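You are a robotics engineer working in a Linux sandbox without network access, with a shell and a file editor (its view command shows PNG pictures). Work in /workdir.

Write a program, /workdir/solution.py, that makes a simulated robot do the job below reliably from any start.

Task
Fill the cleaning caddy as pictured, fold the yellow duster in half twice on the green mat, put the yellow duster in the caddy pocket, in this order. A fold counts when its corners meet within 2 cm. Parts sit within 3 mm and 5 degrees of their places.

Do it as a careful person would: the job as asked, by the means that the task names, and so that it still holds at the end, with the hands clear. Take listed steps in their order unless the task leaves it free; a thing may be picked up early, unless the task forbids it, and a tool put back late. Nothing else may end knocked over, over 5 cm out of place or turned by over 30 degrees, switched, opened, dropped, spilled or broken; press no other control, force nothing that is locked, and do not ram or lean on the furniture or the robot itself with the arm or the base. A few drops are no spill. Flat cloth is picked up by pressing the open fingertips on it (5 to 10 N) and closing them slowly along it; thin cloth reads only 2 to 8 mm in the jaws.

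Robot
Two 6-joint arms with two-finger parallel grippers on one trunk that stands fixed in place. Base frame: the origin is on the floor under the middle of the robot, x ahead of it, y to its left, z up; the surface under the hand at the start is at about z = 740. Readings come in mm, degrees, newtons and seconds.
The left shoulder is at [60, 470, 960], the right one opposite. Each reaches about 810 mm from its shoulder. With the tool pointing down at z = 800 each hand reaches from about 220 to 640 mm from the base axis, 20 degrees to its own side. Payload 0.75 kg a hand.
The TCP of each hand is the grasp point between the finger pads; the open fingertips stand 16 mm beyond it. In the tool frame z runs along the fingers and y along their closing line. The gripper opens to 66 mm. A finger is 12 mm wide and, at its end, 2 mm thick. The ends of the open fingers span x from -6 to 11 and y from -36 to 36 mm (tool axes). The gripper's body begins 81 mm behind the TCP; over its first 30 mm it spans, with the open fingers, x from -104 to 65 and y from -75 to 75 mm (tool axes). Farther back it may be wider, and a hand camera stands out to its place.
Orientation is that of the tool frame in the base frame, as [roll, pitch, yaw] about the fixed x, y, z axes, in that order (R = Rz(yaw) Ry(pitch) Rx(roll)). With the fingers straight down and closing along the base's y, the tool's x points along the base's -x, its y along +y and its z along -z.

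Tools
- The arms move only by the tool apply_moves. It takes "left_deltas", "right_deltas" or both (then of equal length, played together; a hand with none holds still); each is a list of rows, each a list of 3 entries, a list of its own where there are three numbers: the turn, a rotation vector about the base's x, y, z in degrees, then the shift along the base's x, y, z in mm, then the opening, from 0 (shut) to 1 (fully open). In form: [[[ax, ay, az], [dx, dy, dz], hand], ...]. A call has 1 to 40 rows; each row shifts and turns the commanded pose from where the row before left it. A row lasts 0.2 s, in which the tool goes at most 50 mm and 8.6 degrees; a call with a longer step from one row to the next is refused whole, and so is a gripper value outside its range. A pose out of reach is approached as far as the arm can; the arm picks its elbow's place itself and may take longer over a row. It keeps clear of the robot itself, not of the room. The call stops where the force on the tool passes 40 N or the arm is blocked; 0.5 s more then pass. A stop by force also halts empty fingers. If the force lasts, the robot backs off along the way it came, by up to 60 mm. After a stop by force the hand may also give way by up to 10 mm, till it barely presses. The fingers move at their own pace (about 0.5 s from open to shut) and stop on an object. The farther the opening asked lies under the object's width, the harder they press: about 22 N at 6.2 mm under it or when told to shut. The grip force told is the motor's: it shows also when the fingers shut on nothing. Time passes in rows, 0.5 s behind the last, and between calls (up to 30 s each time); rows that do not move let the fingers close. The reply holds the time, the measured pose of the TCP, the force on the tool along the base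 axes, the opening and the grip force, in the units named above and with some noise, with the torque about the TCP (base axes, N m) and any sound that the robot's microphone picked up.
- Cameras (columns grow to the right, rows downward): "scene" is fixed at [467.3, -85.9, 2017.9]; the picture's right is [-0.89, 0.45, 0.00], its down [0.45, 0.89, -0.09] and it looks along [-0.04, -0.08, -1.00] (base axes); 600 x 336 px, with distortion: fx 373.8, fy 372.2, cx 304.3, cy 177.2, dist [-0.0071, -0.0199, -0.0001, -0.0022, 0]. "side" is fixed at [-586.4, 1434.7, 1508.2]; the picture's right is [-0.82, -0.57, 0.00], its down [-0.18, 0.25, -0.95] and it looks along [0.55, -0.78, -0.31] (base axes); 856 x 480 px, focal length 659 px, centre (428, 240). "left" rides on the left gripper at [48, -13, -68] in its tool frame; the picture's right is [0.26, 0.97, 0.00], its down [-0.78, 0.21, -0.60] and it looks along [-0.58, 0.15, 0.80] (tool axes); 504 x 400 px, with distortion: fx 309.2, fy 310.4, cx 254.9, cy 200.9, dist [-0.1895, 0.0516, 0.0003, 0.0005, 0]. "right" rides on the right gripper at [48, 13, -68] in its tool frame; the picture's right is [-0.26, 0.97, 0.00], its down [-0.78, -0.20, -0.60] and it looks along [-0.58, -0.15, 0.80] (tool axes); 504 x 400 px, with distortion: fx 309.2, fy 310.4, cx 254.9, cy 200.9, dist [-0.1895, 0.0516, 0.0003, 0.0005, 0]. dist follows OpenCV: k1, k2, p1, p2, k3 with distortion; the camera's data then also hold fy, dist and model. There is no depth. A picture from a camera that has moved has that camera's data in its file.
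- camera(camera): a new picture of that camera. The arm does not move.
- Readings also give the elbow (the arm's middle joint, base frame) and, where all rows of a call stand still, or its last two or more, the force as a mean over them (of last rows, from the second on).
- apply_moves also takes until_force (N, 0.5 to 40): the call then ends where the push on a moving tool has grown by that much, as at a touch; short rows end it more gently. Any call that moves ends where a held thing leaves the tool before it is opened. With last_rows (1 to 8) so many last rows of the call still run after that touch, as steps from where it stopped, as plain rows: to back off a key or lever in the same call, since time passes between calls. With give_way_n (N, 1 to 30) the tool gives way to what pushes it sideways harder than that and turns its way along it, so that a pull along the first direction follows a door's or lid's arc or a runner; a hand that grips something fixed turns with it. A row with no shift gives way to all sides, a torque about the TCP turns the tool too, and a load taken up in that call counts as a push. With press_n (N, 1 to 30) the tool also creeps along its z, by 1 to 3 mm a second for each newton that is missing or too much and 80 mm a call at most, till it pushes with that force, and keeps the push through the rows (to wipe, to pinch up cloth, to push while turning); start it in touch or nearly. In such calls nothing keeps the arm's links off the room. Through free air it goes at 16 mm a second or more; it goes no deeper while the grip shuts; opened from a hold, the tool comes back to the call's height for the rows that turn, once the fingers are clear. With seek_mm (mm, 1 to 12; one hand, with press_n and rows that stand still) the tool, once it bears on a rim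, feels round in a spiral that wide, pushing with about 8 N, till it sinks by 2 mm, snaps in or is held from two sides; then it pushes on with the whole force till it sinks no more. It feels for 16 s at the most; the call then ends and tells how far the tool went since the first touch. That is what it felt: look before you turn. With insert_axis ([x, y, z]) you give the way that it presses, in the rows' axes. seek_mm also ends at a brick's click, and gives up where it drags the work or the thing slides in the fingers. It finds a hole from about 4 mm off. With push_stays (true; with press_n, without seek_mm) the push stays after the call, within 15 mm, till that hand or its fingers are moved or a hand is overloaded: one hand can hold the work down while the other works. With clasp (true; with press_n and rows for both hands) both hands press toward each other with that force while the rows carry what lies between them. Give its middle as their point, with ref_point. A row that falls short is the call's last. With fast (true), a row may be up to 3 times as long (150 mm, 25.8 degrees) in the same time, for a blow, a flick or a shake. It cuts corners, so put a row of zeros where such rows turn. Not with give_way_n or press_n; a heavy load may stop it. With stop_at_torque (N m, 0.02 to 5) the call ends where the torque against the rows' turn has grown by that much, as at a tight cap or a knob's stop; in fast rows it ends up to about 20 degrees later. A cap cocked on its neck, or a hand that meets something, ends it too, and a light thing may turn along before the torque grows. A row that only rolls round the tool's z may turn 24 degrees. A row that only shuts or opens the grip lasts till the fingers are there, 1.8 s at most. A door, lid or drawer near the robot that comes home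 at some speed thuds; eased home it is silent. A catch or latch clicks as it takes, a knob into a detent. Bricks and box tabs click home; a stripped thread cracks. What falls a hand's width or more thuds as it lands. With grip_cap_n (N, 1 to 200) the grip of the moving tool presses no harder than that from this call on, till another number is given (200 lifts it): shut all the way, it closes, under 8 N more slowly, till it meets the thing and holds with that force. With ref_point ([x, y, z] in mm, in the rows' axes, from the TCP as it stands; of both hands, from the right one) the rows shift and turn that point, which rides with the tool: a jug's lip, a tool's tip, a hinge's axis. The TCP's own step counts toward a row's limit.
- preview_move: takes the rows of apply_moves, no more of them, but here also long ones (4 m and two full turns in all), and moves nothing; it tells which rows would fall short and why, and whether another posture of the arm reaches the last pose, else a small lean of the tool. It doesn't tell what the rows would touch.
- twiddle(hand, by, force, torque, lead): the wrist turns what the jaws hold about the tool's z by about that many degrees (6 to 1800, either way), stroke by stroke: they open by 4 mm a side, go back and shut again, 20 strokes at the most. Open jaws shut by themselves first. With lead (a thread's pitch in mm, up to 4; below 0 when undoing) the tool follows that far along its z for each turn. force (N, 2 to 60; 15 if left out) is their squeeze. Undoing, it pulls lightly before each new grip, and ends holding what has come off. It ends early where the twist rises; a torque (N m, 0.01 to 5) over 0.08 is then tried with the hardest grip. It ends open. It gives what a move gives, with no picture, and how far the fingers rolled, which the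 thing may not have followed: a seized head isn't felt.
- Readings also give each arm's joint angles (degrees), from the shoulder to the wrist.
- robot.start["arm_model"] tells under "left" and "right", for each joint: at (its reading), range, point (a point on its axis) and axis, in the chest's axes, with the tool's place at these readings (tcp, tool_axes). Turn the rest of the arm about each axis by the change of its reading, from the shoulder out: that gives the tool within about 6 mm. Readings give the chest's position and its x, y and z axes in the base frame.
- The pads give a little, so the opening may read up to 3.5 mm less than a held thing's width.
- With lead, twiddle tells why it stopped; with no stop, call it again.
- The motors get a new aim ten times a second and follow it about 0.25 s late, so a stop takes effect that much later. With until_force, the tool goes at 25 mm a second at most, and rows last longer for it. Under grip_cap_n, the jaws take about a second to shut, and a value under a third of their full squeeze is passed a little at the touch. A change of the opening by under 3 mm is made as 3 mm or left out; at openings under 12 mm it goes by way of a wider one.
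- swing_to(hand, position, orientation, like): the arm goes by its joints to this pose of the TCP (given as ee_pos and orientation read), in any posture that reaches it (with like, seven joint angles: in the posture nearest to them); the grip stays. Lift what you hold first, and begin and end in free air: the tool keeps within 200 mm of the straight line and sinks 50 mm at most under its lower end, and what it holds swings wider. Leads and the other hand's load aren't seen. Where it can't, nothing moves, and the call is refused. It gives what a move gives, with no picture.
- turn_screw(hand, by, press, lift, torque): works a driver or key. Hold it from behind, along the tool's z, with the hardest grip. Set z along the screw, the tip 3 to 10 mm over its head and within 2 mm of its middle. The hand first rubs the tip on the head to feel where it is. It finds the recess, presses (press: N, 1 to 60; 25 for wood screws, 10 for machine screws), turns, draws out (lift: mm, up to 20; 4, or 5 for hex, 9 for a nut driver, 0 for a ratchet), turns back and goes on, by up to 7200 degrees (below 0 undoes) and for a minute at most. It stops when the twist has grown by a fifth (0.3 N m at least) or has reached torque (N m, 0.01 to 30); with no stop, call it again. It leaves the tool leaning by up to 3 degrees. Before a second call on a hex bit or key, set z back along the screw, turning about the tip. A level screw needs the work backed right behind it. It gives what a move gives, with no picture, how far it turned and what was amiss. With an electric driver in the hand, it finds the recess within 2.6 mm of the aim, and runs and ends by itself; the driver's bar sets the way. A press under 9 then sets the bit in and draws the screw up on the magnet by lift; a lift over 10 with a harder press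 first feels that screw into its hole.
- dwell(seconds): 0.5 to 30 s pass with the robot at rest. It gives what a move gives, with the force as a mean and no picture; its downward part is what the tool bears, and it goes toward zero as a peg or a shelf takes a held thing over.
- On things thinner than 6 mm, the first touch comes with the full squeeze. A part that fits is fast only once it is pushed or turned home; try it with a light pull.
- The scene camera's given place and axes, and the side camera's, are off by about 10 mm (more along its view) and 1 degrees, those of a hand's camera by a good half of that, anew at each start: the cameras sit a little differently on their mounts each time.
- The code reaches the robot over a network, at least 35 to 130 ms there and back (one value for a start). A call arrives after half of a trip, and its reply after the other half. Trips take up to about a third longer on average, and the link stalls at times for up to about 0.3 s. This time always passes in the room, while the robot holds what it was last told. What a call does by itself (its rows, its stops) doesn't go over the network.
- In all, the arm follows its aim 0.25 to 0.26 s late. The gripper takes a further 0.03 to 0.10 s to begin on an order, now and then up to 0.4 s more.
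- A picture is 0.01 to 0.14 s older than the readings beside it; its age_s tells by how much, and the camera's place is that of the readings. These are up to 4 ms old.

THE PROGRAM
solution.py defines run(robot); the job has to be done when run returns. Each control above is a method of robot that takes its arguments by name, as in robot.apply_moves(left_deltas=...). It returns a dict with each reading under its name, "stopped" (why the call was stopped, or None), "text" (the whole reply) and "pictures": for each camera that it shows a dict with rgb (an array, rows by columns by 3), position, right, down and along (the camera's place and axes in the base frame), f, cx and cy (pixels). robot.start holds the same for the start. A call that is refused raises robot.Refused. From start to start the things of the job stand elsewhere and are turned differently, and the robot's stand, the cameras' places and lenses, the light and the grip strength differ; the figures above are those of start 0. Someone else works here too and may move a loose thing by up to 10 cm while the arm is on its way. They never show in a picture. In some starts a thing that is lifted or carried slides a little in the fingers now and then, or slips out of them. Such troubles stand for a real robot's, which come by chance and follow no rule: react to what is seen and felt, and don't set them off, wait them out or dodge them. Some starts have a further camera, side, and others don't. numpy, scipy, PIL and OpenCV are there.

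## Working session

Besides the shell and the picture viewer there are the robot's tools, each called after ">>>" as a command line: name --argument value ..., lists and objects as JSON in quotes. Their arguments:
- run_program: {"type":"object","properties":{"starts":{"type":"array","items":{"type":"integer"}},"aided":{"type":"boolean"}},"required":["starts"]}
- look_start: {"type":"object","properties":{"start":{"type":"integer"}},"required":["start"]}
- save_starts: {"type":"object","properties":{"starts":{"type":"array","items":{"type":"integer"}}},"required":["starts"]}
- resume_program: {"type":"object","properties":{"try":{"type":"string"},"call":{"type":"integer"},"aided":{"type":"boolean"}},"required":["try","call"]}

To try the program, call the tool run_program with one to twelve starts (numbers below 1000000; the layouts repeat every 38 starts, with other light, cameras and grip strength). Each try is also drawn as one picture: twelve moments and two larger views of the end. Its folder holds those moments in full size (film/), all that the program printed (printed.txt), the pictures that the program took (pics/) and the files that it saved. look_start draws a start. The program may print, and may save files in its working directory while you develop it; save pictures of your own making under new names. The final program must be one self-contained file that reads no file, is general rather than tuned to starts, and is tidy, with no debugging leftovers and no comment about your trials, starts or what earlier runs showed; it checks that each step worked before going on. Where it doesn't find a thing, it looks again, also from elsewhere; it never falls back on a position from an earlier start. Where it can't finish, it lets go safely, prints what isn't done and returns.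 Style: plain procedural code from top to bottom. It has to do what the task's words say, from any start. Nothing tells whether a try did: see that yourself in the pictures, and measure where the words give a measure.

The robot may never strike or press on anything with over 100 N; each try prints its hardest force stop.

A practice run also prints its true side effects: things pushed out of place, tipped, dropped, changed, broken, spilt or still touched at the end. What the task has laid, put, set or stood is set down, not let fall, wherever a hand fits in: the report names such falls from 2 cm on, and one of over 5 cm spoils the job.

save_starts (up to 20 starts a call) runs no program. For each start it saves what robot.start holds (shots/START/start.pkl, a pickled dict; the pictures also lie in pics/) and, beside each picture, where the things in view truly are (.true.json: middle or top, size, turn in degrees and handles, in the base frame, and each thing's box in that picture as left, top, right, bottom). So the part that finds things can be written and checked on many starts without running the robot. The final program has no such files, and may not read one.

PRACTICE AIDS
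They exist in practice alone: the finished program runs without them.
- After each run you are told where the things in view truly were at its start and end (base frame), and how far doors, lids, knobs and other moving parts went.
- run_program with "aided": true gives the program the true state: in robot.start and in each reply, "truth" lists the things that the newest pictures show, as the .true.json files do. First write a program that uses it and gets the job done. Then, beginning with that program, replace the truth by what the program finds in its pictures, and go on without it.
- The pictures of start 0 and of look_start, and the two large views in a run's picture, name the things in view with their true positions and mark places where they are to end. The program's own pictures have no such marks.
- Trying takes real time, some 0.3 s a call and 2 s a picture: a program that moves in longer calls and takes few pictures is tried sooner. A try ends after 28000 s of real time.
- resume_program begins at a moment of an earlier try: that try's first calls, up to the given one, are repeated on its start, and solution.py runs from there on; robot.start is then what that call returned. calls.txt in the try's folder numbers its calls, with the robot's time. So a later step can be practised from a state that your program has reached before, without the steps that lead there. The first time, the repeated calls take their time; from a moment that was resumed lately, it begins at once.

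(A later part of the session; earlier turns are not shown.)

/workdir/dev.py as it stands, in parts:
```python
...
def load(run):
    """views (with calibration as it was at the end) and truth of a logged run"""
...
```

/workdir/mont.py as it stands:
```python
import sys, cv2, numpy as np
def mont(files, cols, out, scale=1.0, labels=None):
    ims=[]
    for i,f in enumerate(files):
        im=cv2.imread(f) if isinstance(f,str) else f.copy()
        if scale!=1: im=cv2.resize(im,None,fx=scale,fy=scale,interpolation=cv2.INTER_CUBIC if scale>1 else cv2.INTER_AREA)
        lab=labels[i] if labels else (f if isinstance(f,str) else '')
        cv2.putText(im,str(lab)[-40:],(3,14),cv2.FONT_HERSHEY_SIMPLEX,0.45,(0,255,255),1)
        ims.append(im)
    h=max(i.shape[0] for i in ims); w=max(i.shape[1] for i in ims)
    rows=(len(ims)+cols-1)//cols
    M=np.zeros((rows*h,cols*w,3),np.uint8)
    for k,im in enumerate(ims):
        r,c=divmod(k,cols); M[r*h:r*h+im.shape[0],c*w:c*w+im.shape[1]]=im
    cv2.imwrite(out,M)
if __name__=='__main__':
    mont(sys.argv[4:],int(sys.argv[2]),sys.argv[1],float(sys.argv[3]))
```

```bash
cd /workdir; grep -n -i -B3 -A14 '== contact' runs/063_start1019/say.txt | cut -c1-200 | head -70; cat src/p6_plan.py
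```

```text
37-[106 232s]    END key polish bottle None
38-[107 232s]    check key polish bottle n 100 share 0.91
39-[107 232s]    seated? [ 0.4 -0.8 -0.5] tilt 0.5
40:[107 232s] == contact spray can
41-[110 242s]    pin contact spray can [793.6 216.7 740.3] n 145 share 0.85 score 0.59 
42-[111 245s]    anchor left [ 0.  -2.9  4.6 -0.8 -2.7  0.8]
43-[113 246s]    glance [0. 0. 0.] n 0 share 0.00
44-[114 247s]    anchor left [ 1.3 -6.6 24.5  4.  10.4 -0.7]
45-[115 249s] TROUBLE an arm fell short of its goal
46-[116 250s]    anchor left [-0.  -4.2 -4.3 -0.2 -6.   0.9]
47-[117 250s] TROUBLE an arm fell short of its goal
48-[121 256s]    pin contact spray can [800.9 214.2 740.4] n 146 share 0.57 score 0.53 
49-[121 256s]    pin contact spray can [809.6 213.1 740.4] n 147 share 0.38 score 0.65 
50-[121 256s] TROUBLE the contact spray can has to be taken in another way
51-[123 258s] TROUBLE there is no way to take the contact spray can
52-[125 267s] == key brush
53-[127 270s]    pin key brush [584.3 254.5 740. ] n 115 share 0.92 score 0.64 
54-[129 272s]    glance [-0.9  0.1  0.1] n 106 share 0.74
--
238-[454 829s]    END cleaning cassette box None
239-[455 829s]    check cleaning cassette box n 61 share 0.67
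240-[455 829s]    seated? [1.2 1.4 0.7] tilt 0.4
241:[455 829s] == contact spray can
242-[455 829s] TROUBLE there is no way to take the contact spray can


# ---------------------------------------------------------------- choosing how to hold a part

PAD = np.array([2.5, 0., 0.])
ROOM_TO_GRIP, ROOM_TO_LET_GO, MIN_STRAIN = 18., 8., .6
CLOTH_TOP, CLOTH_COST = MAT_TOP + 2, 1.5


def obstacles(bot, but=None):
    parts = [s for name, where in bot['parts'].items() if name != but for s in part_solids(name, *where)]
    return furniture(bot) + caddy_solids(bot['caddy']) + parts


@cache
def grips_on(name):
    """Ways to hold a part: the tool's pose in the part's frame, the width between the pads, and a cost.

    A box is best held near the end that faces the hand's camera. Taken askew, it turns as the pads close.
    """
    part, found = PARTS[name], []
    length, width = part['size'][:2] if 'size' in part else (0, part['width'])
    best = min(0, 25 - length / 2)
    sides = [(0, width, offset, abs(offset - best) / 12) for offset in {best, 0, min(0, 14 - length / 2), -best}]
    sides += [(0, width, min(0, 14 - length / 2) - 8, 3.5)]
    if 'size' in part:
        sides += [(skew, width, best, abs(skew) / 4) for skew in (-35, -20, 20, 35)]
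        sides += [(90, length, 0, 1)] * (length < FULL_OPENING - 10)
    for towards, width, offset, extra in sides:
        for tilt in (-30, -15, 0, 10, 20, 30, 40, 46, 51, 55, 59, 64, 90):
            for height in part['hold']:
                R = tool_frame(towards, tilt)
                p = np.array([offset, 0, height]) - R @ PAD
                if distance_to(part_solids(name, np.zeros(3), np.eye(3)), p + BODY['right'] @ R.T).min() > 7:
                    found.append({'at': (p, R), 'width': width, 'cost': extra + (tilt / 35) ** 2 + (tilt < 0) + height / 80,
                                  'gap': min(width + ROOM_TO_GRIP + abs(wrap(towards, 90)) / 2, FULL_OPENING)})
    return sorted(found, key=lambda grip: grip['cost'])


def spins_of(name):
    """The turns about its own axis that leave a part as it is."""
    return [(np.zeros(3), rot_z(angle)) for angle in range(0, 360, 180 if 'size' in PARTS[name] else 15)]


def strain(hand, p, R):
    """A cost for the posture at a pose and just above it; infinite where the arm can't take them."""
    room = min(joint_room(hand, p, R), joint_room(hand, p + 30 * UP, R) + 2)
    if room < 2:
        return np.inf
    q = inverse(hand, p, R)
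    return 8 / room + (q[3] / 70) ** 2 + (q[5] / 170) ** 2


def crowding(hand, p, R, gap, solids):
    """A cost for how near the hand passes to things on its way straight down to a pose."""
    points = np.concatenate([finger_points(gap), BODY[hand]]) @ R.T
    near = [s for s in solids if distance_to([s], p) < 280]
    free = distance_to(near, np.array([raised(hand, p, R, p[2] + rise)[0] + points for rise in (0, 25, 55)])).min()
    return np.inf if free < 1.5 else 8 / min(free, 20) - .4


def best_reach(hand, name, where, at, gap, solids):
    """The lowest cost of holding a part at a pose, with the tool at a pose in its frame; and the tool's pose for that."""
    poses = [compose(compose(where, spin), at) for spin in spins_of(name)]
    best = (np.inf, None)
    for cost, i in sorted((strain(hand, *candidate), i) for i, candidate in enumerate(poses)):
        if cost >= best[0]:
            break
        cost += crowding(hand, *poses[i], gap, solids)
        if cost < best[0]:
            best = (cost, poses[i])
    return best


def plan_carry(bot, hand, name, start, ends, known):
    """The cheapest way for a hand to carry a part to one of these (cost, pose) ends: cost, grip, tool's pose, end.

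    The costs of letting go at the ends are kept in a dict, for other calls with the same hand and ends.
    """
    solids, best = obstacles(bot, name), (np.inf, None, None, None)
    for i, grip in enumerate(grips_on(name)):
        if grip['cost'] + ends[0][0] + MIN_STRAIN >= best[0]:
            break
        cost, tool = best_reach(hand, name, start, grip['at'], grip['gap'], solids)
        for j, (extra, end) in enumerate(ends):
            so_far = grip['cost'] + cost + extra
            if so_far < best[0] and (i, j) not in known:
                known[i, j] = best_reach(hand, name, end, grip['at'], grip['width'] + ROOM_TO_LET_GO, solids)[0]
            if so_far < best[0] and so_far + known[i, j] < best[0]:
                best = (so_far + known[i, j], grip, tool, end)
    return best


def find_ground(bot, view):
    """Points between the arms, each with its height and the radius of the even surface around it."""
    grid = ground(bot['mat'][:2] - [215, 400], bot['mat'][:2] + [180, 400], 4., MAT_TOP)
    rgb, radius = sample(view['rgb'], project(view, grid)), np.zeros(grid.shape[:2])
    on_mat = np.max(np.abs((grid - at_height(bot['mat'], 0)) @ rot_z(bot['mat'][2]))[..., :2] - MAT_HALF, -1) < 0
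    cloth = cv2.morphologyEx(np.uint8(is_duster(rgb)), cv2.MORPH_CLOSE, np.ones((7, 7))) > 0
    for z, even in ((TABLE, ~on_mat & ~cloth), (MAT_TOP, on_mat & ~cloth), (CLOTH_TOP, cloth)):
        grid[even, 2] = z
        radius += 4 * cv2.distanceTransform(np.pad(np.uint8(even), 1), cv2.DIST_L2, 5)[1:-1, 1:-1]
    bot['ground'] = grid[::3, ::3].reshape(-1, 3), radius[::3, ::3].ravel()


def meeting_places(bot, name, lying):
    """Free poses for a part within both arms' reach, each with the cost of taking it on from there to its hole."""
    part, (points, radius) = PARTS[name], bot['ground']
    size = height_of(part) / 2 if lying else max(part['foot'])
    free = distance_to(obstacles(bot, name)[1:], points + 20 * UP) - size
    far = np.max([norm((points - SHOULDER[hand])[:, :2]) for hand in HANDS], 0)
    rank = np.where((radius > size + 7) & (free > 35), np.maximum(far, 570) - np.minimum(free, 90), np.inf)
    rank += CLOTH_COST * 50 * (points[:, 2] > MAT_TOP)
    ends, known = [], {}
    while len(ends) < 8 and np.isfinite(rank.min()):
        p = points[rank.argmin()]
        rank[norm(points - p) < 45] = np.inf
        for angle in (0, 45, 90, 135) if 'size' in part or lying else [0]:
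            R = rot_z(angle + 150) @ rot_y(90) @ rot_z(90) if lying else rot_z(angle)
            where = (p + UP * lift_of(name, R) - R[:, 2] * [1, 1, 0] * height_of(part) / 2, R)
            cost = plan_carry(bot, 'right', name, where, [(0, seat(bot['caddy'], name))], known)[0]
            ends.append((min(cost, 30) + CLOTH_COST * (p[2] > MAT_TOP), where))
    return sorted(ends, key=lambda end: end[0])
```

```bash
cd /workdir; sed -n 1,52p runs/063_start1019/say.txt | cut -c1-200; cat src/p1_base.py
```

```text
[48 108s] cal 0.22 [465.  -37.7  -0.4] leaflet [652.  -38.9 740. ]
[50 112s] caddy score 0.76 [ 511.6 -462.9  766. ] 
[54 125s] caddy [ 512.7 -461.7  765.9] 723 0.8948824343015215 
[67 141s]    pin key polish bottle [499.4 212.8 740.6] n 404 share 0.83 score 0.54 
[67 141s]    pin contact spray can [794.4 219.3 740.1] n 574 share 0.78 score 0.68 
[67 141s]    pin key brush [586.  255.7 740.6] n 447 share 0.65 score 0.59 
[67 141s]    pin swab tube [578.7 182.3 740.1] n 429 share 0.75 score 0.50 
[67 141s]    pin fader grease pot [311.6 206.6 740. ] n 144 share 0.77 score 0.50 
[67 141s]    pin head cleaner bottle [401.1 281.  740.2] n 372 share 0.78 score 0.48 
[67 141s]    pin dust blower [716.6 344.3 740.4] n 417 share 0.77 score 0.66 
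[67 141s]    pin screen wipes pack [419.  192.  739.9] n 363 share 0.80 score 0.70 
[67 141s]    pin cleaning cassette box [474.7 358.  740.7] n 566 share 0.81 score 0.81 
[67 141s] == key polish bottle
[69 168s]    pin key polish bottle [498.4 211.2 740.3] n 150 share 0.96 score 0.54 
[71 169s]    glance [-0.8  0.2 -0. ] n 128 share 0.85
[72 172s]    first [ 0.2 -1.2 -0.6]
[72 172s]    grip left key polish bottle tilt 11 [ 2.5  0.  42.4] off [ 0.2 -1.2 -0.6]
[75 175s]    marks 100 [ 0.3 -1.7 -0.9] [ 0.2  0.  -0. ]
[78 180s]    held key polish bottle gap 38.6 [0.6 0.1 3. ] [-0.2 -0.1  0. ] share 0.91
[80 182s]    held key polish bottle gap 38.6 [ 0.   0.  -0.1] [-0.1 -0.   0. ] share 0.94
[81 183s]    set [346.  -17.7 744. ] off [ 0.3 -0.5  0.2] [-1.2  0.1  4.1]
[86 201s]    pin key polish bottle [349.1 -17.4 743.9] n 133 share 0.86 score 0.51 
[88 202s]    glance [-0.5 -0.2 -1. ] n 126 share 0.90
[89 205s]    first [ 0.9 -0.2  0.3]
[89 205s]    grip right key polish bottle tilt 0 [ 2.5  0.  54. ] off [ 0.9 -0.2  0.3]
[92 208s]    marks 121 [0.8 0.2 0.6] [-0.5  0.1  0. ]
[95 215s]    held key polish bottle gap 38.6 [ 1.4 -0.4 23.8] [ 0.6  1.  -0. ] share 0.66
[95 215s]    caddy [ 0.5  2.8 -0.2] n 114 share 0.62
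[95 215s]    caddy [ 0.5  2.8 -0.2] n 114 share 0.61
[97 218s]    held key polish bottle gap 38.6 [-0.2 -0.4 -0. ] [ 0.3 -0.1  0. ] share 0.83
[97 218s]    caddy [-0.2 -0.  -0.3] n 112 share 0.62
[97 218s]    caddy [-0.2 -0.  -0.3] n 112 share 0.61
[102 226s]    IN [0. 0.] [ 0.1  0.4 -0.4] [-0.3  1.8] [-0.2 -1.1] [-1.  -2.9] [ 0.3 -3. ]
[103 228s]    down [ 0.2 -1.5  0. ] [-1.2 -0.1 10.1]
[104 228s]    held key polish bottle gap 38.6 [-0.6 -0.  -0.1] [ 0.  -0.5  0. ] share 0.84
[104 228s]    seated? [ 0.6 -1.5  0.2] tilt 0.4
[106 232s]    END key polish bottle None
[107 232s]    check key polish bottle n 100 share 0.91
[107 232s]    seated? [ 0.4 -0.8 -0.5] tilt 0.5
[107 232s] == contact spray can
[110 242s]    pin contact spray can [793.6 216.7 740.3] n 145 share 0.85 score 0.59 
[111 245s]    anchor left [ 0.  -2.9  4.6 -0.8 -2.7  0.8]
[113 246s]    glance [0. 0. 0.] n 0 share 0.00
[114 247s]    anchor left [ 1.3 -6.6 24.5  4.  10.4 -0.7]
[115 249s] TROUBLE an arm fell short of its goal
[116 250s]    anchor left [-0.  -4.2 -4.3 -0.2 -6.   0.9]
[117 250s] TROUBLE an arm fell short of its goal
[121 256s]    pin contact spray can [800.9 214.2 740.4] n 146 share 0.57 score 0.53 
[121 256s]    pin contact spray can [809.6 213.1 740.4] n 147 share 0.38 score 0.65 
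[121 256s] TROUBLE the contact spray can has to be taken in another way
[123 258s] TROUBLE there is no way to take the contact spray can
[125 267s] == key brush
"""Fill the cleaning caddy, fold the duster twice and lay it in the caddy's pocket.

Lengths are in mm and angles in degrees. A pose is a position and a rotation matrix in the base frame.
"""
from functools import cache
from itertools import product

import cv2
import numpy as np
from scipy.spatial import cKDTree
from scipy.spatial.transform import Rotation

# ---------------------------------------------------------------- the robot

HANDS = ('left', 'right')
SHOULDER = {'left': np.array([60., 470., 960.]), 'right': np.array([60., -470., 960.])}
SENSE = {'left': -1, 'right': 1}
UPPER_ARM, FOREARM, WRIST_TO_TCP = np.array([59.55, 0., 300.]), 300., 199.7
JOINT_LOW = np.array([-150., -45., 22., -100., 6., -168.])
JOINT_HIGH = np.array([150., 71.5, 165., 100., 120., 168.])
CAMERA_AT = {'left': np.array([47.3, -12.6, -67.]), 'right': np.array([47.5, 12.6, -68.6])}
CAMERA_TURN = {'left': [-31.155, -23.985, 72.43], 'right': [-25.677, -33.36, 100.8]}
FULL_OPENING = 66.
# The likely size of an arm's errors: its joints (6), its camera's place and turn (3 + 3), its foot's place and lean (3 + 2).
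ERROR_SPREAD = np.array([1., .4, .4, 2.5, 1.5, 2.5, 4, 4, 4, .35, .35, .1, 3.5, 3.5, 1.2, .3, .3])
UP = np.array([0., 0., 1.])
TABLE = 740.


class Trouble(Exception):
    """A step did not work."""


class DeadEnd(Trouble):
    """A step did not work, and wouldn't if it were repeated."""


def persist(step, recover, tries):
    """Repeat a step till it tells that its work is done, recovering after each mishap; tells whether it got done."""
    mishap = False
    for _ in range(tries):
        try:
            if mishap:
                recover()
            mishap = False
            if step():
                return True
        except Trouble as trouble:
            print(f'Mishap: {trouble}')
            say('TROUBLE', trouble)  # DEV
            mishap = True
            if isinstance(trouble, DeadEnd):
                break
    return False


# ---------------------------------------------------------------- geometry

def rot_z(angle):
    c, s = np.cos(np.radians(angle)), np.sin(np.radians(angle))
    return np.array([[c, s, 0 * c], [-s, c, 0 * c], [0 * c, 0 * c, 0 * c + 1]]).T


def rot_y(angle):
    c, s = np.cos(np.radians(angle)), np.sin(np.radians(angle))
    return np.array([[c, 0 * c, -s], [0 * c, 0 * c + 1, 0 * c], [s, 0 * c, c]]).T


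def turn(vector):
    return Rotation.from_rotvec(vector, degrees=True).as_matrix()


def turn_of(R):
    return Rotation.from_matrix(R).as_rotvec(degrees=True)


def norm(v):
    return np.sqrt(np.einsum('...i,...i', v, v))


def unit(v):
    return v / np.maximum(norm(v), 1e-9)[..., None]


def heading(v):
    return np.degrees(np.arctan2(v[1], v[0]))


def wrap(angle, period=360.):
    return (angle + period / 2) % period - period / 2


def at_height(p, z):
    return np.array([p[0], p[1], z])


def compose(outer, inner):
    return outer[0] + outer[1] @ inner[0], outer[1] @ inner[1]


def invert(frame):
    return -frame[0] @ frame[1], frame[1].T


def refine(misfit, x, prior, spread, tolerance, noise):
    """One Gauss-Newton step on x; misfits well beyond the tolerance count for little."""
    now = misfit(x)
    slopes = np.array([(misfit(x + step) - now) * 1e3 for step in np.diag(spread) / 1e3]).reshape(len(x), -1)
    weighted = slopes / (1 + (now / tolerance) ** 2) / noise ** 2
    return x - spread * np.linalg.solve(weighted @ slopes.T + np.eye(len(x)), weighted @ now + (x - prior) / spread)


def tool_frame(towards, tilt=0., roll=0.):
    """Fingers down, leaning by tilt to point towards a heading; with no roll they close across that heading."""
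    return rot_z(towards) @ rot_y(180 - tilt) @ rot_z(roll)


def forward(hand, q):
    """The tool's pose at these joint angles."""
    s = SENSE[hand]
    R = rot_z(s * q[0]) @ rot_y(q[1])
    p = SHOULDER[hand] + R @ UPPER_ARM
    R = R @ rot_y(q[2])
    p = p + R[:, 2] * FOREARM
    R = R @ rot_z(s * q[3]) @ rot_y(q[4]) @ rot_z(s * q[5])
    return p + R[:, 2] * WRIST_TO_TCP, R


def inverse(hand, p, R):
    """The joint angles, elbow up, for a pose or a list of poses; the arm is stretched towards a pose out of reach."""
    s = SENSE[hand]
    x, y, z = (p - R[..., 2] * WRIST_TO_TCP - SHOULDER[hand]).T
    upper, crank = norm(UPPER_ARM), np.arctan2(UPPER_ARM[0], UPPER_ARM[2])
    bend = np.arccos(np.clip((x * x + y * y + z * z - upper ** 2 - FOREARM ** 2) / (2 * upper * FOREARM), -1, 1))
    lean = np.arctan2(np.hypot(x, y), z) - np.arctan2(FOREARM * np.sin(bend), upper + FOREARM * np.cos(bend))
    M = (np.swapaxes(R, -1, -2) @ rot_z(heading((x, y))) @ rot_y(np.degrees(lean + bend))).T
    return np.degrees([s * np.arctan2(y, x), lean - crank, bend + crank, s * np.arctan2(M[1, 2], M[0, 2]),
                       np.arccos(np.clip(M[2, 2], -1, 1)), s * np.arctan2(M[2, 1], -M[2, 0])]).T


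def joint_room(hand, p, R):
    """By how many degrees the joints stay inside their comfortable range at this pose; below 0 if they don't."""
    q = inverse(hand, p, R)
    return np.minimum(q - JOINT_LOW, JOINT_HIGH - q).min(-1)


# ---------------------------------------------------------------- moving

def note_readings(bot, reply):
    for hand in HANDS:
        R = Rotation.from_euler('xyz', reply[hand + '_orientation'], degrees=True).as_matrix()
        bot[hand].update(read=inverse(hand, np.array(reply[hand + '_ee_pos']), R), gap=reply[hand + '_opening'],
                         squeeze=reply[hand + '_grip_force'], force=np.array(reply[hand + '_wrist_force']))
    bot['stopped'] = reply['stopped']


def wake(robot):
    """The program's picture of the robot: for each arm its readings, its last command and its calibration."""
    bot = {'robot': robot, 'gains': {}}
    for hand in HANDS:
        bot[hand] = {'errors': 0 * ERROR_SPREAD, 'grip': 1., 'holds': None, 'load': (), 'width': 0.}
    note_readings(bot, robot.start)
    for hand in HANDS:
        anchor(bot, hand)
    return bot


def friction_leads(q):
    """How far each joint's command leads its reading while it turns backward and forward; the shoulder's load adds to it."""
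    upper, fore, tool = np.sin(np.radians([q[1] + 11, q[1] + q[2], q[1] + q[2] + q[4]]))
    return np.array([[-.14, -.35 - 1.35 * upper - .7 * fore - .15 * tool, -.8, -.1, -.2, -.15],
                     [.14, -.05 - .35 * upper - .1 * tool, -.1, .1, .22, .15]])


def anchor(bot, hand):
    """Rows only shift the command, so set it outright, to where the hand is now."""
    arm = bot[hand]
    arm['aim'] = arm['read'] + friction_leads(arm['read']).mean(0)
    p, R = forward(hand, arm['aim'])
    angles = Rotation.from_matrix(R).as_euler('xyz', degrees=True)
    try:
        note_readings(bot, bot['robot'].swing_to(hand=hand, position=p.tolist(), orientation=angles.tolist(),
                                                 like=np.insert(arm['read'], 2, 0).tolist()))
    except bot['robot'].Refused:
        arm['aim'] = arm['read']


def true_pose(hand, read, errors):
    p, R = forward(hand, read + errors[:6])
    lean = turn([*errors[15:], 0])
    return SHOULDER[hand] + errors[12:15] + lean @ (p - SHOULDER[hand]), lean @ R


def reading_for(hand, p, R, errors):
    lean = turn([*errors[15:], 0])
    return inverse(hand, SHOULDER[hand] + (p - SHOULDER[hand] - errors[12:15]) @ lean, lean.T @ R) - errors[:6]


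def pose(bot, hand):
    return true_pose(hand, bot[hand]['read'], bot[hand]['errors'])


def joints(bot, hand):
    """The joint angles that would put a faultless arm's tool where this one's is."""
    return inverse(hand, *pose(bot, hand))


def steps(count):
    """Fractions of a way that start and end gently."""
    t = np.arange(1, count + 1) / count
    return t - .6 * np.sin(2 * np.pi * t) / (2 * np.pi)


def line(hand, start, end, pace=25.):
    """Joint angles, one set a row, along the straight way between two poses."""
    (p, R), (p_end, R_end) = start, end
    spin = turn_of(R_end @ R.T)
    count = int(max(1, np.ceil(max(norm(p_end - p) / pace, norm(spin) / 5))))
    return [inverse(hand, p + (p_end - p) * t, turn(spin * t) @ R) for t in steps(count)]


def arc(hand, q, q_end, pace=28.):
    """Joint angles, one set a row, turning all joints evenly."""
    poses = [forward(hand, q + (q_end - q) * t) for t in np.linspace(0, 1, 7)]
    length = sum(norm(b[0] - a[0]) for a, b in zip(poses, poses[1:]))
    angle = sum(norm(turn_of(b[1] @ a[1].T)) for a, b in zip(poses, poses[1:]))
    return [q + (q_end - q) * t for t in steps(int(max(1, np.ceil(max(length / pace, angle / 12)))))]


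def aims_for(hand, arm, path):
    """The commands that make the soft, sticking joints follow a path."""
    at, aim, aims = arm['read'].copy(), arm['aim'].copy(), []
    for q in path:
        wanted = reading_for(hand, *forward(hand, q), arm['errors'])
        moves, leads = np.abs(wanted - at) > .04, friction_leads(wanted)
        aim[moves] = (wanted + np.where(wanted > at, leads[1], leads[0]))[moves]
        at[moves] = wanted[moves]
        aims.append(aim.copy())
    return aims


def row_between(hand, q, q_next, grip):
    (p, R), (p_next, R_next) = forward(hand, q), forward(hand, q_next)
    return [turn_of(R_next @ R.T).tolist(), (p_next - p).tolist(), float(grip)]


def astray(arm):
    """Whether an arm's joints are farther from their command than friction and a touch explain."""
    lead, leads = arm['aim'] - arm['read'], friction_leads(arm['read'])
    return np.max(np.maximum(lead - leads[1], leads[0] - lead) / [1, 1, 1, 2, 2, 2]) > 3


def play(bot, aims, grips=None):
    """Send lists of commanded joint angles, and of openings, to one or both arms."""
    count = max(len(a) for a in aims.values())
    rows, last = {hand: [] for hand in aims}, {hand: bot[hand]['aim'] for hand in aims}
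    for i in range(count):
        goal = {hand: aims[hand][min(i, len(aims[hand]) - 1)] for hand in aims}
        whole = [row_between(hand, last[hand], goal[hand], 0) for hand in aims]
        parts = int(max(1, np.ceil(max(max(norm(spin) / 8, norm(shift) / 46) for spin, shift, _ in whole))))
        for hand in aims:
            if grips and hand in grips:
                bot[hand]['grip'] = grips[hand][min(i, len(grips[hand]) - 1)]
            between = np.linspace(last[hand], goal[hand], parts + 1)
            rows[hand] += [row_between(hand, a, b, bot[hand]['grip']) for a, b in zip(between, between[1:])]
        last = goal
    for hand in aims:
        bot[hand]['aim'] = last[hand]
    for first in range(0, len(rows[hand]), 40):
        deltas = {hand + '_deltas': rows[hand][first:first + 40] for hand in aims}
        note_readings(bot, bot['robot'].apply_moves(**deltas))
        if bot['stopped']:
            break
    lost = [hand for hand in aims if bot['stopped'] or astray(bot[hand])]
    short = any(norm(forward(hand, last[hand])[0] - forward(hand, bot[hand]['read'])[0]) > 25 for hand in lost)
    reason = bot['stopped'] or short and 'an arm fell short of its goal'
    for hand in lost:
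        say('   anchor', hand, bot[hand]['aim'] - bot[hand]['read'])  # DEV
        anchor(bot, hand)
    if reason:
        raise Trouble(reason)


def follow(bot, paths, grips=None):
    """Lead one or both arms along paths of joint angles."""
    play(bot, {hand: aims_for(hand, bot[hand], paths[hand]) for hand in paths}, grips)


def move(bot, hand, p, R, pace=25.):
    follow(bot, {hand: line(hand, pose(bot, hand), (p, R), pace)})


def settle(bot, hand, p, R, within, tries=3):
    """Nudge the joints until the tool is truly at this pose."""
    arm = bot[hand]
    for _ in range(tries):
        if norm(pose(bot, hand)[0] - p) < within:
            return
        off = reading_for(hand, p, R, arm['errors']) - arm['read']
        lead, leads = arm['aim'] - arm['read'], friction_leads(arm['read'])
        lead = np.where(off > 0, np.maximum(lead, leads[1] - .1), np.minimum(lead, leads[0] + .1))
        play(bot, {hand: [np.where(np.abs(off) > [.05, .05, .08, .12, .12, .3], arm['read'] + off + lead, arm['aim'])]})


def set_grip(bot, hand, gap, rows=1):
    grips = np.linspace(bot[hand]['grip'], np.clip(gap / FULL_OPENING, 0, 1), rows + 1)[1:]
    play(bot, {hand: [bot[hand]['aim']] * rows}, {hand: grips})


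# ---------------------------------------------------------------- seeing

def camera_pose(hand, read, errors):
    p, R = true_pose(hand, read, errors)
    return p + R @ (CAMERA_AT[hand] + errors[6:9]), R @ turn(errors[9:12]) @ turn(CAMERA_TURN[hand])


def place_camera(view, errors):
    p, R = true_pose(view['camera'], view['read'], errors)
    view['p'], view['R'] = camera_pose(view['camera'], view['read'], errors)
    view['mount'] = ((view['p'] - p) @ R, R.T @ view['R'])


def view_of(bot, camera, picture):
    axes = np.array([picture['right'], picture['down'], picture['along']], float).T
    rgb = cv2.GaussianBlur(picture['rgb'].astype(np.float32), (0, 0), .7) * bot['gains'].get(camera, 1)
    view = {'camera': camera, 'rgb': rgb,
            'p': np.array(picture['position'], float), 'R': Rotation.from_matrix(axes).as_matrix(),
            'f': np.array([picture['f'], picture.get('fy', picture['f'])]),
            'c': np.array([picture['cx'], picture['cy']]), 'dist': np.array(picture.get('dist', np.zeros(5)), float)}
    if camera in HANDS:
        R = view['R'] @ turn(CAMERA_TURN[camera]).T
        view['read'] = inverse(camera, view['p'] - R @ CAMERA_AT[camera], R)
        view['gap'] = bot[camera]['gap']
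        place_camera(view, bot[camera]['errors'])
    elif camera in bot:
        view['p'], view['R'] = bot[camera]
    return view


def look(bot, camera):
    return view_of(bot, camera, bot['robot'].camera(camera=camera)['pictures'][camera])


def project(view, points):
    """Pixels of points in the base frame; points far outside the view land far outside the picture."""
    local = (points - view['p']) @ view['R']
    x, y = (local[..., i] / np.maximum(local[..., 2], 1e-3) for i in (0, 1))
    r2 = np.minimum(x * x + y * y, 2.5)
    k1, k2, p1, p2, k3 = view['dist']
    gain = 1 + r2 * (k1 + r2 * (k2 + r2 * k3))
    bent = np.stack([x * gain + 2 * p1 * x * y + p2 * (r2 + 2 * x * x),
                     y * gain + 2 * p2 * x * y + p1 * (r2 + 2 * y * y)], -1)
    return np.clip(bent * view['f'] + view['c'], -1e4, 1e4)


def rays(view, pixels):
    """Directions of pixels in the camera's axes."""
    K = np.array([[view['f'][0], 0, view['c'][0]], [0, view['f'][1], view['c'][1]], [0, 0, 1]])
    flat = cv2.undistortPointsIter(np.asarray(pixels, float).reshape(-1, 1, 2), K, view['dist'], None, None,
                                   (cv2.TERM_CRITERIA_COUNT, 20, 0))[:, 0]
    return np.c_[flat, np.ones(len(flat))]


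def on_level(p, directions, z):
    return p + directions * ((z - p[2]) / np.minimum(directions[..., 2], -1e-3))[..., None]


def sample(image, pixels, outside=0.):
    """Values of an image at pixels of any shape."""
    flat = pixels.reshape(-1, 2).astype(np.float32)
    padded = np.concatenate([flat, np.zeros((-len(flat) % 1024, 2), np.float32)]).reshape(-1, 1024, 2)
    values = cv2.remap(image, padded, None, cv2.INTER_LINEAR, borderValue=(outside,) * 4)
    return values.reshape((-1,) + image.shape[2:])[:len(flat)].reshape(pixels.shape[:-1] + image.shape[2:])
```

```bash
cd /workdir; cat dev.py | head -40; cat > t_x.py <<'EOF'
from dev import *
import pickle
np.set_printoptions(precision=1,suppress=True,linewidth=200)
L=pickle.load(open('runs/063_start1019/log.pkl','rb'))
for e in L[106:124]:
    r=e['reply']
    print(e['n'],e['call'],len(e['kw'].get('left_deltas',[])),'aim',e['bot']['left']['aim'],r.get('left_joint angles'),r.get('left_ee_pos'),r.get('left_orientation'),r.get('stopped'))
print(L[110]['bot']['left']['errors'])
EOF
python3 t_x.py; sed -n 108,118p runs/063_start1019/calls.txt | cut -c1-250
```

```text
"""offline helpers: exec the src parts into one namespace"""
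import glob,pickle,json,sys,numpy as np,cv2
np.set_printoptions(precision=2,suppress=True,linewidth=200)
for f in sorted(glob.glob('/workdir/src/p*.py')): exec(compile(open(f).read(),f,'exec'),globals())
from mont import mont
def fakebot():
    return {'gains':{},**{h:dict(errors=0*ERROR_SPREAD,gap=66.) for h in HANDS}}
def bgr(v): return np.clip(v['rgb'][...,::-1],0,255).astype(np.uint8).copy()
def dots(im,uv,col=(0,0,255),s=1,r=1):
    for u in np.asarray(uv).reshape(-1,2):
        if np.all(np.abs(u)<3000): cv2.circle(im,(int(round((u[0]+.5)*s*16-8)),int(round((u[1]+.5)*s*16-8))),int(r*16),col,-1,cv2.LINE_AA,4)
    return im
def shot(s,cam='scene'):
    st=pickle.load(open(f'/workdir/shots/{s}/start.pkl','rb'))
    T={}
    for c in ('scene','left','right','side'):
        try:
            for t in json.load(open(f'/workdir/shots/{s}/pics/000_{c}.true.json'))['things']: T[t['name']]=t
        except FileNotFoundError: pass
    return (view_of(fakebot(),cam,st['pictures'][cam]) if cam in st['pictures'] else None),T
def load(run):
    """views (with calibration as it was at the end) and truth of a logged run"""
    L=pickle.load(open(f'/workdir/runs/{run}/log.pkl','rb')); bot=fakebot(); V=[]; T={}
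    for e in L:
        if 'bot' in e:
            for h in HANDS: bot[h]['errors']=np.r_[e['bot'][h]['errors'],np.zeros(5)][:17]
            bot['mat']=e['mat']
    for e in L:
        for t in e['reply'].get('truth',[]): T.setdefault(t['name'],t)
        if e['call']=='camera':
            c=e['kw']['camera']
            for h in HANDS: bot[h]['gap']=float(e['bot'][h]['gap'])
            v=view_of(bot,c,e['reply']['pictures'][c]); v['tag']=e['tag']; v['n']=e['n']; v['truth']={t['name']:t for t in e['reply'].get('truth',[])}; V.append(v)
    return bot,V,T,L
def load8(s):
    """run 008 recalibrated with the present code (cached)"""
    import os
    bot,V,T,L=load(f'008_start{s}'); f=f'/workdir/v/cal8_{s}.pkl'
    if not os.path.exists(f):
        calibrate(bot,[v for v in V if v['tag']=='mat'],bot['mat']); pickle.dump(bot,open(f,'wb'))
107 camera 0 aim [-36.7 -19.3 117.5   2.2  84.6  -3.1] None None None None
108 apply_moves 0 aim [-36.7 -19.3 117.5   2.2  84.6  -3.1] [-36.6, -18.9, 0.0, 118.0, 2.3, 84.7, -2.9] [259.3, 608.4, 1016.7] [-177.6, -3.5, -146.1] None
109 apply_moves 27 aim [20.1 58.7 31.7 -1.4 62.9  4.4] [20.1, 60.0, 0.0, 31.0, -1.4, 64.1, 4.4] [694.2, 242.1, 872.8] [-179.4, 25.0, 164.2] None
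110 camera 0 aim [20.1 58.7 31.7 -1.4 62.9  4.4] None None None None
111 apply_moves 11 aim [19.1 55.4 23.3 -7.  37.   7. ] [19.1, 65.5, 0.0, 4.2, -5.5, 47.0, 5.1] [779.9, 235.2, 1046.0] [178.8, 63.6, 164.0] None
112 swing_to 0 aim [19.1 56.8 18.2 -6.3 39.7  6.2] [19.1, 63.5, 0.0, 10.1, -5.8, 44.7, 5.7] [781.2, 235.0, 1031.4] [178.8, 61.9, 164.2] None
113 camera 0 aim [19.1 56.8 18.2 -6.3 39.7  6.2] None None None None
114 apply_moves 11 aim [20.5 57.2 35.7 -1.7 60.9  4.8] [19.2, 64.2, 0.0, 10.5, -5.6, 50.9, 5.4] [771.3, 238.8, 1001.0] [178.3, 54.7, 164.1] None
115 swing_to 0 aim [19.2 62.4 10.8 -5.7 50.5  5.5] [19.2, 65.6, 0.0, 14.7, -5.0, 57.0, 4.2] [753.4, 244.4, 934.5] [177.2, 43.0, 162.9] stopped (left hand): the arm was blocked; the commanded pose is now the measured one
116 apply_moves 1 aim [19.2 62.4 10.8 -5.7 50.5  5.5] [19.2, 66.9, 0.0, 14.4, -5.4, 56.9, 4.6] [753.7, 245.5, 920.2] [176.9, 42.1, 163.0] None
117 swing_to 0 aim [19.2 65.1 14.7 -5.5 56.5  4.7] [19.2, 67.5, 0.0, 15.6, -5.6, 56.6, 4.6] [751.7, 246.3, 903.7] [176.7, 40.5, 162.9] None
118 apply_moves 1 aim [19.2 65.1 14.7 -5.5 56.5  4.7] [19.2, 67.3, 0.0, 16.0, -5.6, 56.4, 4.6] [751.7, 246.0, 904.4] [176.7, 40.6, 162.9] None
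119 apply_moves 0 aim [19.2 65.1 14.7 -5.5 56.5  4.7] [19.2, 66.7, 0.0, 16.1, -5.6, 56.0, 4.6] [753.3, 245.6, 912.2] [176.7, 41.5, 162.8] None
120 apply_moves 6 aim [20.5 55.3 35.7 -1.7 60.9  4.8] [20.2, 56.2, 0.0, 36.2, -1.7, 61.2, 4.7] [691.7, 242.5, 886.3] [-179.5, 26.6, 164.1] None
121 camera 0 aim [20.5 55.3 35.7 -1.7 60.9  4.8] None None None None
122 apply_moves 1 aim [20.5 55.3 35.7 -1.7 60.9  4.8] [20.3, 56.2, 0.0, 35.7, -1.7, 61.2, 4.7] [692.9, 241.9, 888.6] [-179.5, 26.9, 164.1] None
123 apply_moves 0 aim [20.5 55.3 35.7 -1.7 60.9  4.8] [20.3, 56.2, 0.0, 35.7, -1.7, 61.2, 4.7] [692.9, 241.8, 888.6] [-179.5, 26.9, 164.1] None
124 apply_moves 1 aim [20.5 55.3 35.7 -1.7 60.9  4.8] [20.3, 56.4, 0.0, 35.5, -1.7, 61.3, 4.7] [692.8, 241.2, 888.6] [-179.5, 26.9, 164.1] None
[  1.2   0.1  -0.4  -2.1  -3.2   2.9  -0.6 -10.7  -3.4  -0.5  -0.3   0.   -1.4   1.5   2.4   0.2   0.1]
108 236.0 s apply_moves
109 242.0 s apply_moves
110 242.1 s camera
111 245.1 s apply_moves
112 246.2 s swing_to
113 246.2 s camera
114 247.3 s apply_moves
115 249.0 s swing_to
116 249.8 s apply_moves
117 250.5 s swing_to
118 251.3 s apply_moves
```

```bash
cd /workdir; cat src/p3_room.py; cat src/p2_calib.py
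```

```text
# ---------------------------------------------------------------- keeping clear of things

def box_points(low, high, spacing):
    axes = [np.linspace(a, b, int(np.ceil((b - a) / spacing)) + 1) for a, b in zip(low, high)]
    points = np.stack(np.meshgrid(*axes), -1).reshape(-1, 3)
    return points[np.any((points == low) | (points == high), 1)]


def finger_points(gap):
    """Points on both fingers, in the tool frame."""
    back = np.array([0., 6, 12, 20, 28, 37, 46, 56, 66, 80])
    low, high = np.maximum(-3.5 - .3 * back, -24), np.minimum(8.5 + .3 * back, 30)
    return np.concatenate([(low + (high - low) * along, side * (gap / 2 + out * (2 + .28 * back)), 16 - back)
                           for side in (-1, 1) for out in (0, 1) for along in (0, .5, 1)], 1).T


def body_points(hand):
    """Points on the gripper's rail, motor and cameras and on the wrist, in the tool frame."""
    camera = CAMERA_AT[hand] + [4, 0, -6]
    return np.concatenate([box_points([-20, -75, -108], [20, 75, -81], 15), box_points(camera - 14, camera + 14, 14),
                           box_points([-104, -24, -140], [-50, 24, -88], 18),
                           box_points([-30, -32, -230], [30, 32, -110], 32)])


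BODY = {hand: body_points(hand) for hand in HANDS}


def solid(centre, half, R=np.eye(3), is_round=False):
    return {'centre': np.array(centre, float), 'half': np.array(half, float), 'R': R, 'round': is_round}


def distance_to(solids, points):
    """How far each point is from the nearest of these boxes and cylinders."""
    flat = np.ascontiguousarray(points.reshape(-1, 3).T)
    least = np.full(flat.shape[1], np.inf)
    for s in solids:
        over = np.abs(s['R'].T @ flat - (s['centre'] @ s['R'])[:, None])
        if s['round']:
            over[0] = np.sqrt(over[0] ** 2 + over[1] ** 2)
        over -= s['half'][:, None]
        least = np.minimum(least, np.sqrt(np.sum(np.maximum(over, 0) ** 2, 0)) + np.minimum(over.max(0), 0))
    return least.reshape(points.shape[:-1])


def furniture(bot):
    """The table, the robot's own stand, the leaflet behind the mat, and the synthesizer's end of the table."""
    foot, frame = bot['leaflet']
    return [solid([500, 0, TABLE - 500], [2000, 2000, 500]), solid([0, 0, 640], [192, 800, 200]),
            solid(foot + frame @ [146, 0, 96], [84, 212, 153], frame @ rot_y(30)),
            solid(foot + frame @ [20, 1000, 0], [260, 290, 80], frame)]


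def clearance(hand, p, R, gap, solids, load=()):
    points = np.concatenate([finger_points(gap), BODY[hand], np.reshape(load, (-1, 3))])
    return distance_to(solids, p + points @ R.T).min()


def path_clearance(hand, path, gap, solids, load=()):
    points = np.concatenate([finger_points(gap), BODY[hand], np.reshape(load, (-1, 3))])
    return distance_to(solids, np.array([p + points @ R.T for p, R in (forward(hand, q) for q in path)])).min()


def raised(hand, p, R, z):
    """The pose lifted to a height, and drawn towards the shoulder as far as the arm's reach demands."""
    p = at_height(p, max(p[2], z))
    for _ in range(40):
        if inverse(hand, p, R)[2] >= JOINT_LOW[2] - 1:
            break
        p = p + 5 * unit(at_height(SHOULDER[hand], p[2]) - p)
    return p, R


def route(bot, hand, p, R, solids, margin=20., pace=28.):
    """Joint angles that take a hand to a pose: directly if the way is free, else up, over and down."""
    here, goal, gap, load = pose(bot, hand), (p, R), bot[hand]['gap'], bot[hand]['load']
    margin = min(margin, *(clearance(hand, *end, gap, solids, load) - 1.5 for end in (here, goal)))
    best = (-np.inf, None)
    for z, back in ((0, 0), (880, 0), (920, 0), (960, 0), (1000, 0), (1000, 70), (1060, 70), (1060, 160)):
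        first, last = (raised(hand, end[0] + back * unit(at_height(SHOULDER[hand] - end[0], 0)), end[1], z)
                       for end in (here, goal))
        path = arc(hand, inverse(hand, *first), inverse(hand, *last), pace)
        if z:
            path = line(hand, here, first, pace) + path + line(hand, last, goal, pace)
        free = path_clearance(hand, path, gap, solids, load)
        if free > best[0]:
            best = (free, path)
        if free >= margin:
            break
    return best[1]


def unexplored(bot):
    """What the hands keep clear of while they don't know yet what stands on the table."""
    return furniture(bot) + [solid([500, 0, TABLE], [2000, 2000, 115])]


def parking_pose(hand):
    """A pose at a hand's own side, out of the other hand's way and out of the scene camera's view."""
    return SHOULDER[hand] + [210, -SENSE[hand] * 150, 60], tool_frame(-SENSE[hand] * 35)


def park(bot, hands, solids):
    follow(bot, {hand: route(bot, hand, *parking_pose(hand), solids) for hand in hands})


def viewpoint(hand, target, distance, R):
    """The pose with this turn of the tool at which its camera sees the target just above the open fingertips."""
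    return target - R @ (CAMERA_AT[hand] + distance * turn(CAMERA_TURN[hand]) @ unit(np.array([0, -.2, 1]))), R


def viewpoints(hand, target, distances, solids, steepness=.7, count=600, margin=25):
    """Poses within reach and clear of things from which a hand's camera looks down on the target."""
    rng, found = np.random.default_rng(0), []
    for _ in range(count):
        towards = heading(target - SHOULDER[hand]) + rng.uniform(-50, 50)
        R = tool_frame(towards, rng.uniform(-30, 60), rng.uniform(-170, 170))
        p, R = viewpoint(hand, target, rng.uniform(*distances), R)
        if (-unit(target - p - R @ CAMERA_AT[hand])[2] > steepness and joint_room(hand, p, R) > 5
                and clearance(hand, p, R, FULL_OPENING, solids) > margin):
            found.append((p, R))
    return found


def most_varied(hand, poses, count):
    """So many of the poses, as different in their joint angles as can be, in an order that is short to travel."""
    q = np.array([inverse(hand, *candidate) for candidate in poses]) / [25, 25, 35, 40, 30, 80]
    chosen = [int(np.argmin(q[:, 5]))]
    while len(chosen) < min(count, len(poses)):
        chosen.append(int(np.argmax(norm(q[:, None] - q[chosen]).min(1))))
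    return [poses[i] for i in sorted(chosen, key=lambda i: q[i, 5])]


def look_from(bot, hand, p, R, solids):
    path = route(bot, hand, p, R, solids)
    follow(bot, {hand: path + path[-1:] * 2}, {hand: [bot[hand]['grip']]})
    return look(bot, hand)


# ---------------------------------------------------------------- the mat, and calibrating the arms on it

MAT_HALF, MAT_TOP = np.array([180., 190.]), TABLE + 2
MAT_COLOUR = np.array([.59, 1., .70])


def ratios(rgb):
    return (rgb[..., 0] + 1) / (rgb[..., 1] + 1), (rgb[..., 2] + 1) / (rgb[..., 1] + 1)


def is_mat(rgb):
    red, blue = ratios(rgb)
    return (red > .35) & (red < .8) & (blue > .5) & (blue < .9) & (rgb[..., 1] > 35)


def is_duster(rgb):
    red, blue = ratios(rgb)
    return (red > 1.05) & (red < 1.6) & (blue < .42) & (rgb[..., 0] > 60)


def is_wood(rgb):
    red, blue = ratios(rgb)
    return (red > 1.1) & (red < 1.5) & (blue > .45) & (blue < .82) & (rgb[..., 0] > 60)


def ground(low, high, step, z):
    """A level grid of points."""
    x, y = np.meshgrid(np.arange(low[0], high[0], step), np.arange(low[1], high[1], step), indexing='ij')
    return np.stack([x, y, np.full_like(x, z, dtype=float)], -1)


def find_mat(views):
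    """The mat's middle and turn (x, y, angle), to a centimetre or two, or None."""
    grid = ground((100, -600), (900, 500), 5., MAT_TOP)
    votes = np.zeros(grid.shape[:2], np.float32)
    for view in views:
        rgb = sample(view['rgb'], project(view, grid))
        votes += 1. * (is_mat(rgb) | is_duster(rgb)) - is_wood(rgb)
    votes = np.sign(votes)
    around = ground((-300, -300), (301, 301), 5., 0)
    best = (0, None)
    for angle in range(-30, 31, 3):
        outside = np.max(np.abs(around @ rot_z(angle))[..., :2] - MAT_HALF, -1)
        kernel = (1. * (outside < 0) - ((outside > 0) & (outside < 35))).astype(np.float32)
        score = cv2.filter2D(votes, -1, kernel, borderType=cv2.BORDER_CONSTANT) / np.sum(outside < 0)
        if score.max() > max(best[0], .7):
            best = (score.max(), np.r_[grid[np.unravel_index(score.argmax(), score.shape)][:2], angle])
    return best[1]


def mat_outline(view):
    """Rays to where the mat meets the table in a picture, and rays to points just outside these."""
    rgb = view['rgb']
    green = rgb[..., 1] - rgb[..., 0]
    mask = cv2.morphologyEx(is_mat(rgb).astype(np.uint8), cv2.MORPH_OPEN, np.ones((3, 3)))
    contours = cv2.findContours(mask, cv2.RETR_LIST, cv2.CHAIN_APPROX_NONE)[0]
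    pixels = np.concatenate([np.ones((1, 2))] + [c[::3, 0] for c in contours if len(c) > 60])
    smooth = cv2.GaussianBlur(green, (0, 0), 2)
    out = -unit(sample(np.dstack([cv2.Sobel(smooth, -1, 1, 0), cv2.Sobel(smooth, -1, 0, 1)]), pixels))
    across = np.arange(-4, 5.1, .5)
    colours = sample(rgb, pixels[:, None] + out[:, None] * across[:, None])
    good = is_mat(colours[:, 1]) & is_mat(colours[:, 3]) & is_wood(colours[:, -1]) & is_wood(colours[:, -3])
    profile = colours[..., 1] - colours[..., 0]
    share = (profile - profile[:, -2:-1]) / np.maximum(profile[:, 1:2] - profile[:, -2:-1], 1)
    pixels = pixels + out * (across[0] - .25 + .5 * np.clip(share, 0, 1).sum(1))[:, None]
    return rays(view, pixels)[good], rays(view, pixels + out)[good]


def mat_misfit(p, R, outline, mat, sides=None):
    """How far, as an angle seen from a camera, the outline lies from the mat's sides; and which sides these are."""
    frame, middle = rot_z(mat[2]), np.r_[mat[:2], 0]
    normals = np.array([[1., 0], [0, 1], [-1, 0], [0, -1]])
    p, R = (p - middle) @ frame, frame.T @ R
    points = on_level(p, outline[0] @ R.T, MAT_TOP)
    if sides is None:
        outward = on_level(p, outline[1] @ R.T, MAT_TOP) - points
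        beyond = points[:, :2] @ normals.T - np.tile(MAT_HALF, 2)
        sides = np.argmin(np.abs(beyond) + 300 * (unit(outward[:, :2]) @ normals.T < .3), 1)
    half = MAT_HALF[sides % 2]
    sees_flank = normals[sides] @ p[:2] > half
    points = on_level(p, outline[0] @ R.T, np.where(sees_flank, TABLE, MAT_TOP))
    return (np.sum(points[:, :2] * normals[sides], 1) - half) / norm(points - p), sides


def calibrate(bot, views, mat):
    """Fit both arms' joint and camera errors, and the mat's place, to the mat's outline in the hands' pictures."""
    outlines = [mat_outline(view) for view in views]
    spread = np.r_[ERROR_SPREAD, ERROR_SPREAD, 50, 50, 5]
    prior = np.r_[0 * ERROR_SPREAD, 0 * ERROR_SPREAD, mat]
    x = np.r_[bot['left']['errors'], bot['right']['errors'], mat]

    def misfits(x, sides):
        found = []
        for view, outline, side in zip(views, outlines, sides):
            errors = x[:-3].reshape(2, -1)[HANDS.index(view['camera'])]
            found.append(mat_misfit(*camera_pose(view['camera'], view['read'], errors), outline, x[-3:], side))
        return np.concatenate([f[0] for f in found]) * 310, [f[1] for f in found]

    for tolerance in (20, 15, 10, 7, 5, 3, 2, 1.5, 1, 1, .7, .7, .7):
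        sides = misfits(x, [None] * len(views))[1]
        x = refine(lambda x: misfits(x, sides)[0], x, prior, spread, tolerance, 1.)
    (bot['left']['errors'], bot['right']['errors']), bot['mat'] = x[:-3].reshape(2, -1), x[-3:]
    for view in views:
        place_camera(view, bot[view['camera']]['errors'])
    return np.abs(misfits(x, sides)[0])


def balance_colours(bot, views):
    """Take each camera's colour cast off its pictures, these and all later ones, going by the mat's green."""
    for camera in {view['camera'] for view in views}:
        mine = [view for view in views if view['camera'] == camera]
        green = np.concatenate([view['rgb'][is_mat(view['rgb'])] for view in mine])
        gains = np.float32(MAT_COLOUR / np.median(green / green[:, 1:2], 0))
        bot['gains'][camera] = bot['gains'].get(camera, 1) * gains
        for view in mine:
            view['rgb'] *= gains


def align_scene_camera(bot, view):
    """Correct the scene camera's given pose so that it sees the mat where the hands found it."""
    outline, x, spread = mat_outline(view), np.zeros(6), np.array([10., 10, 15, 1, 1, 1])

    def misfits(x, sides=None):
        return mat_misfit(view['p'] + x[:3], turn(x[3:]) @ view['R'], outline, bot['mat'], sides)

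    for tolerance in (20, 10, 5, 3, 2, 1, .7, .5, .5):
        sides = misfits(x)[1]
        x = refine(lambda x: misfits(x, sides)[0] * view['f'][0], x, np.zeros(6), spread, tolerance, .7)
    bot['scene'] = view['p'], view['R'] = view['p'] + x[:3], turn(x[3:]) @ view['R']
```

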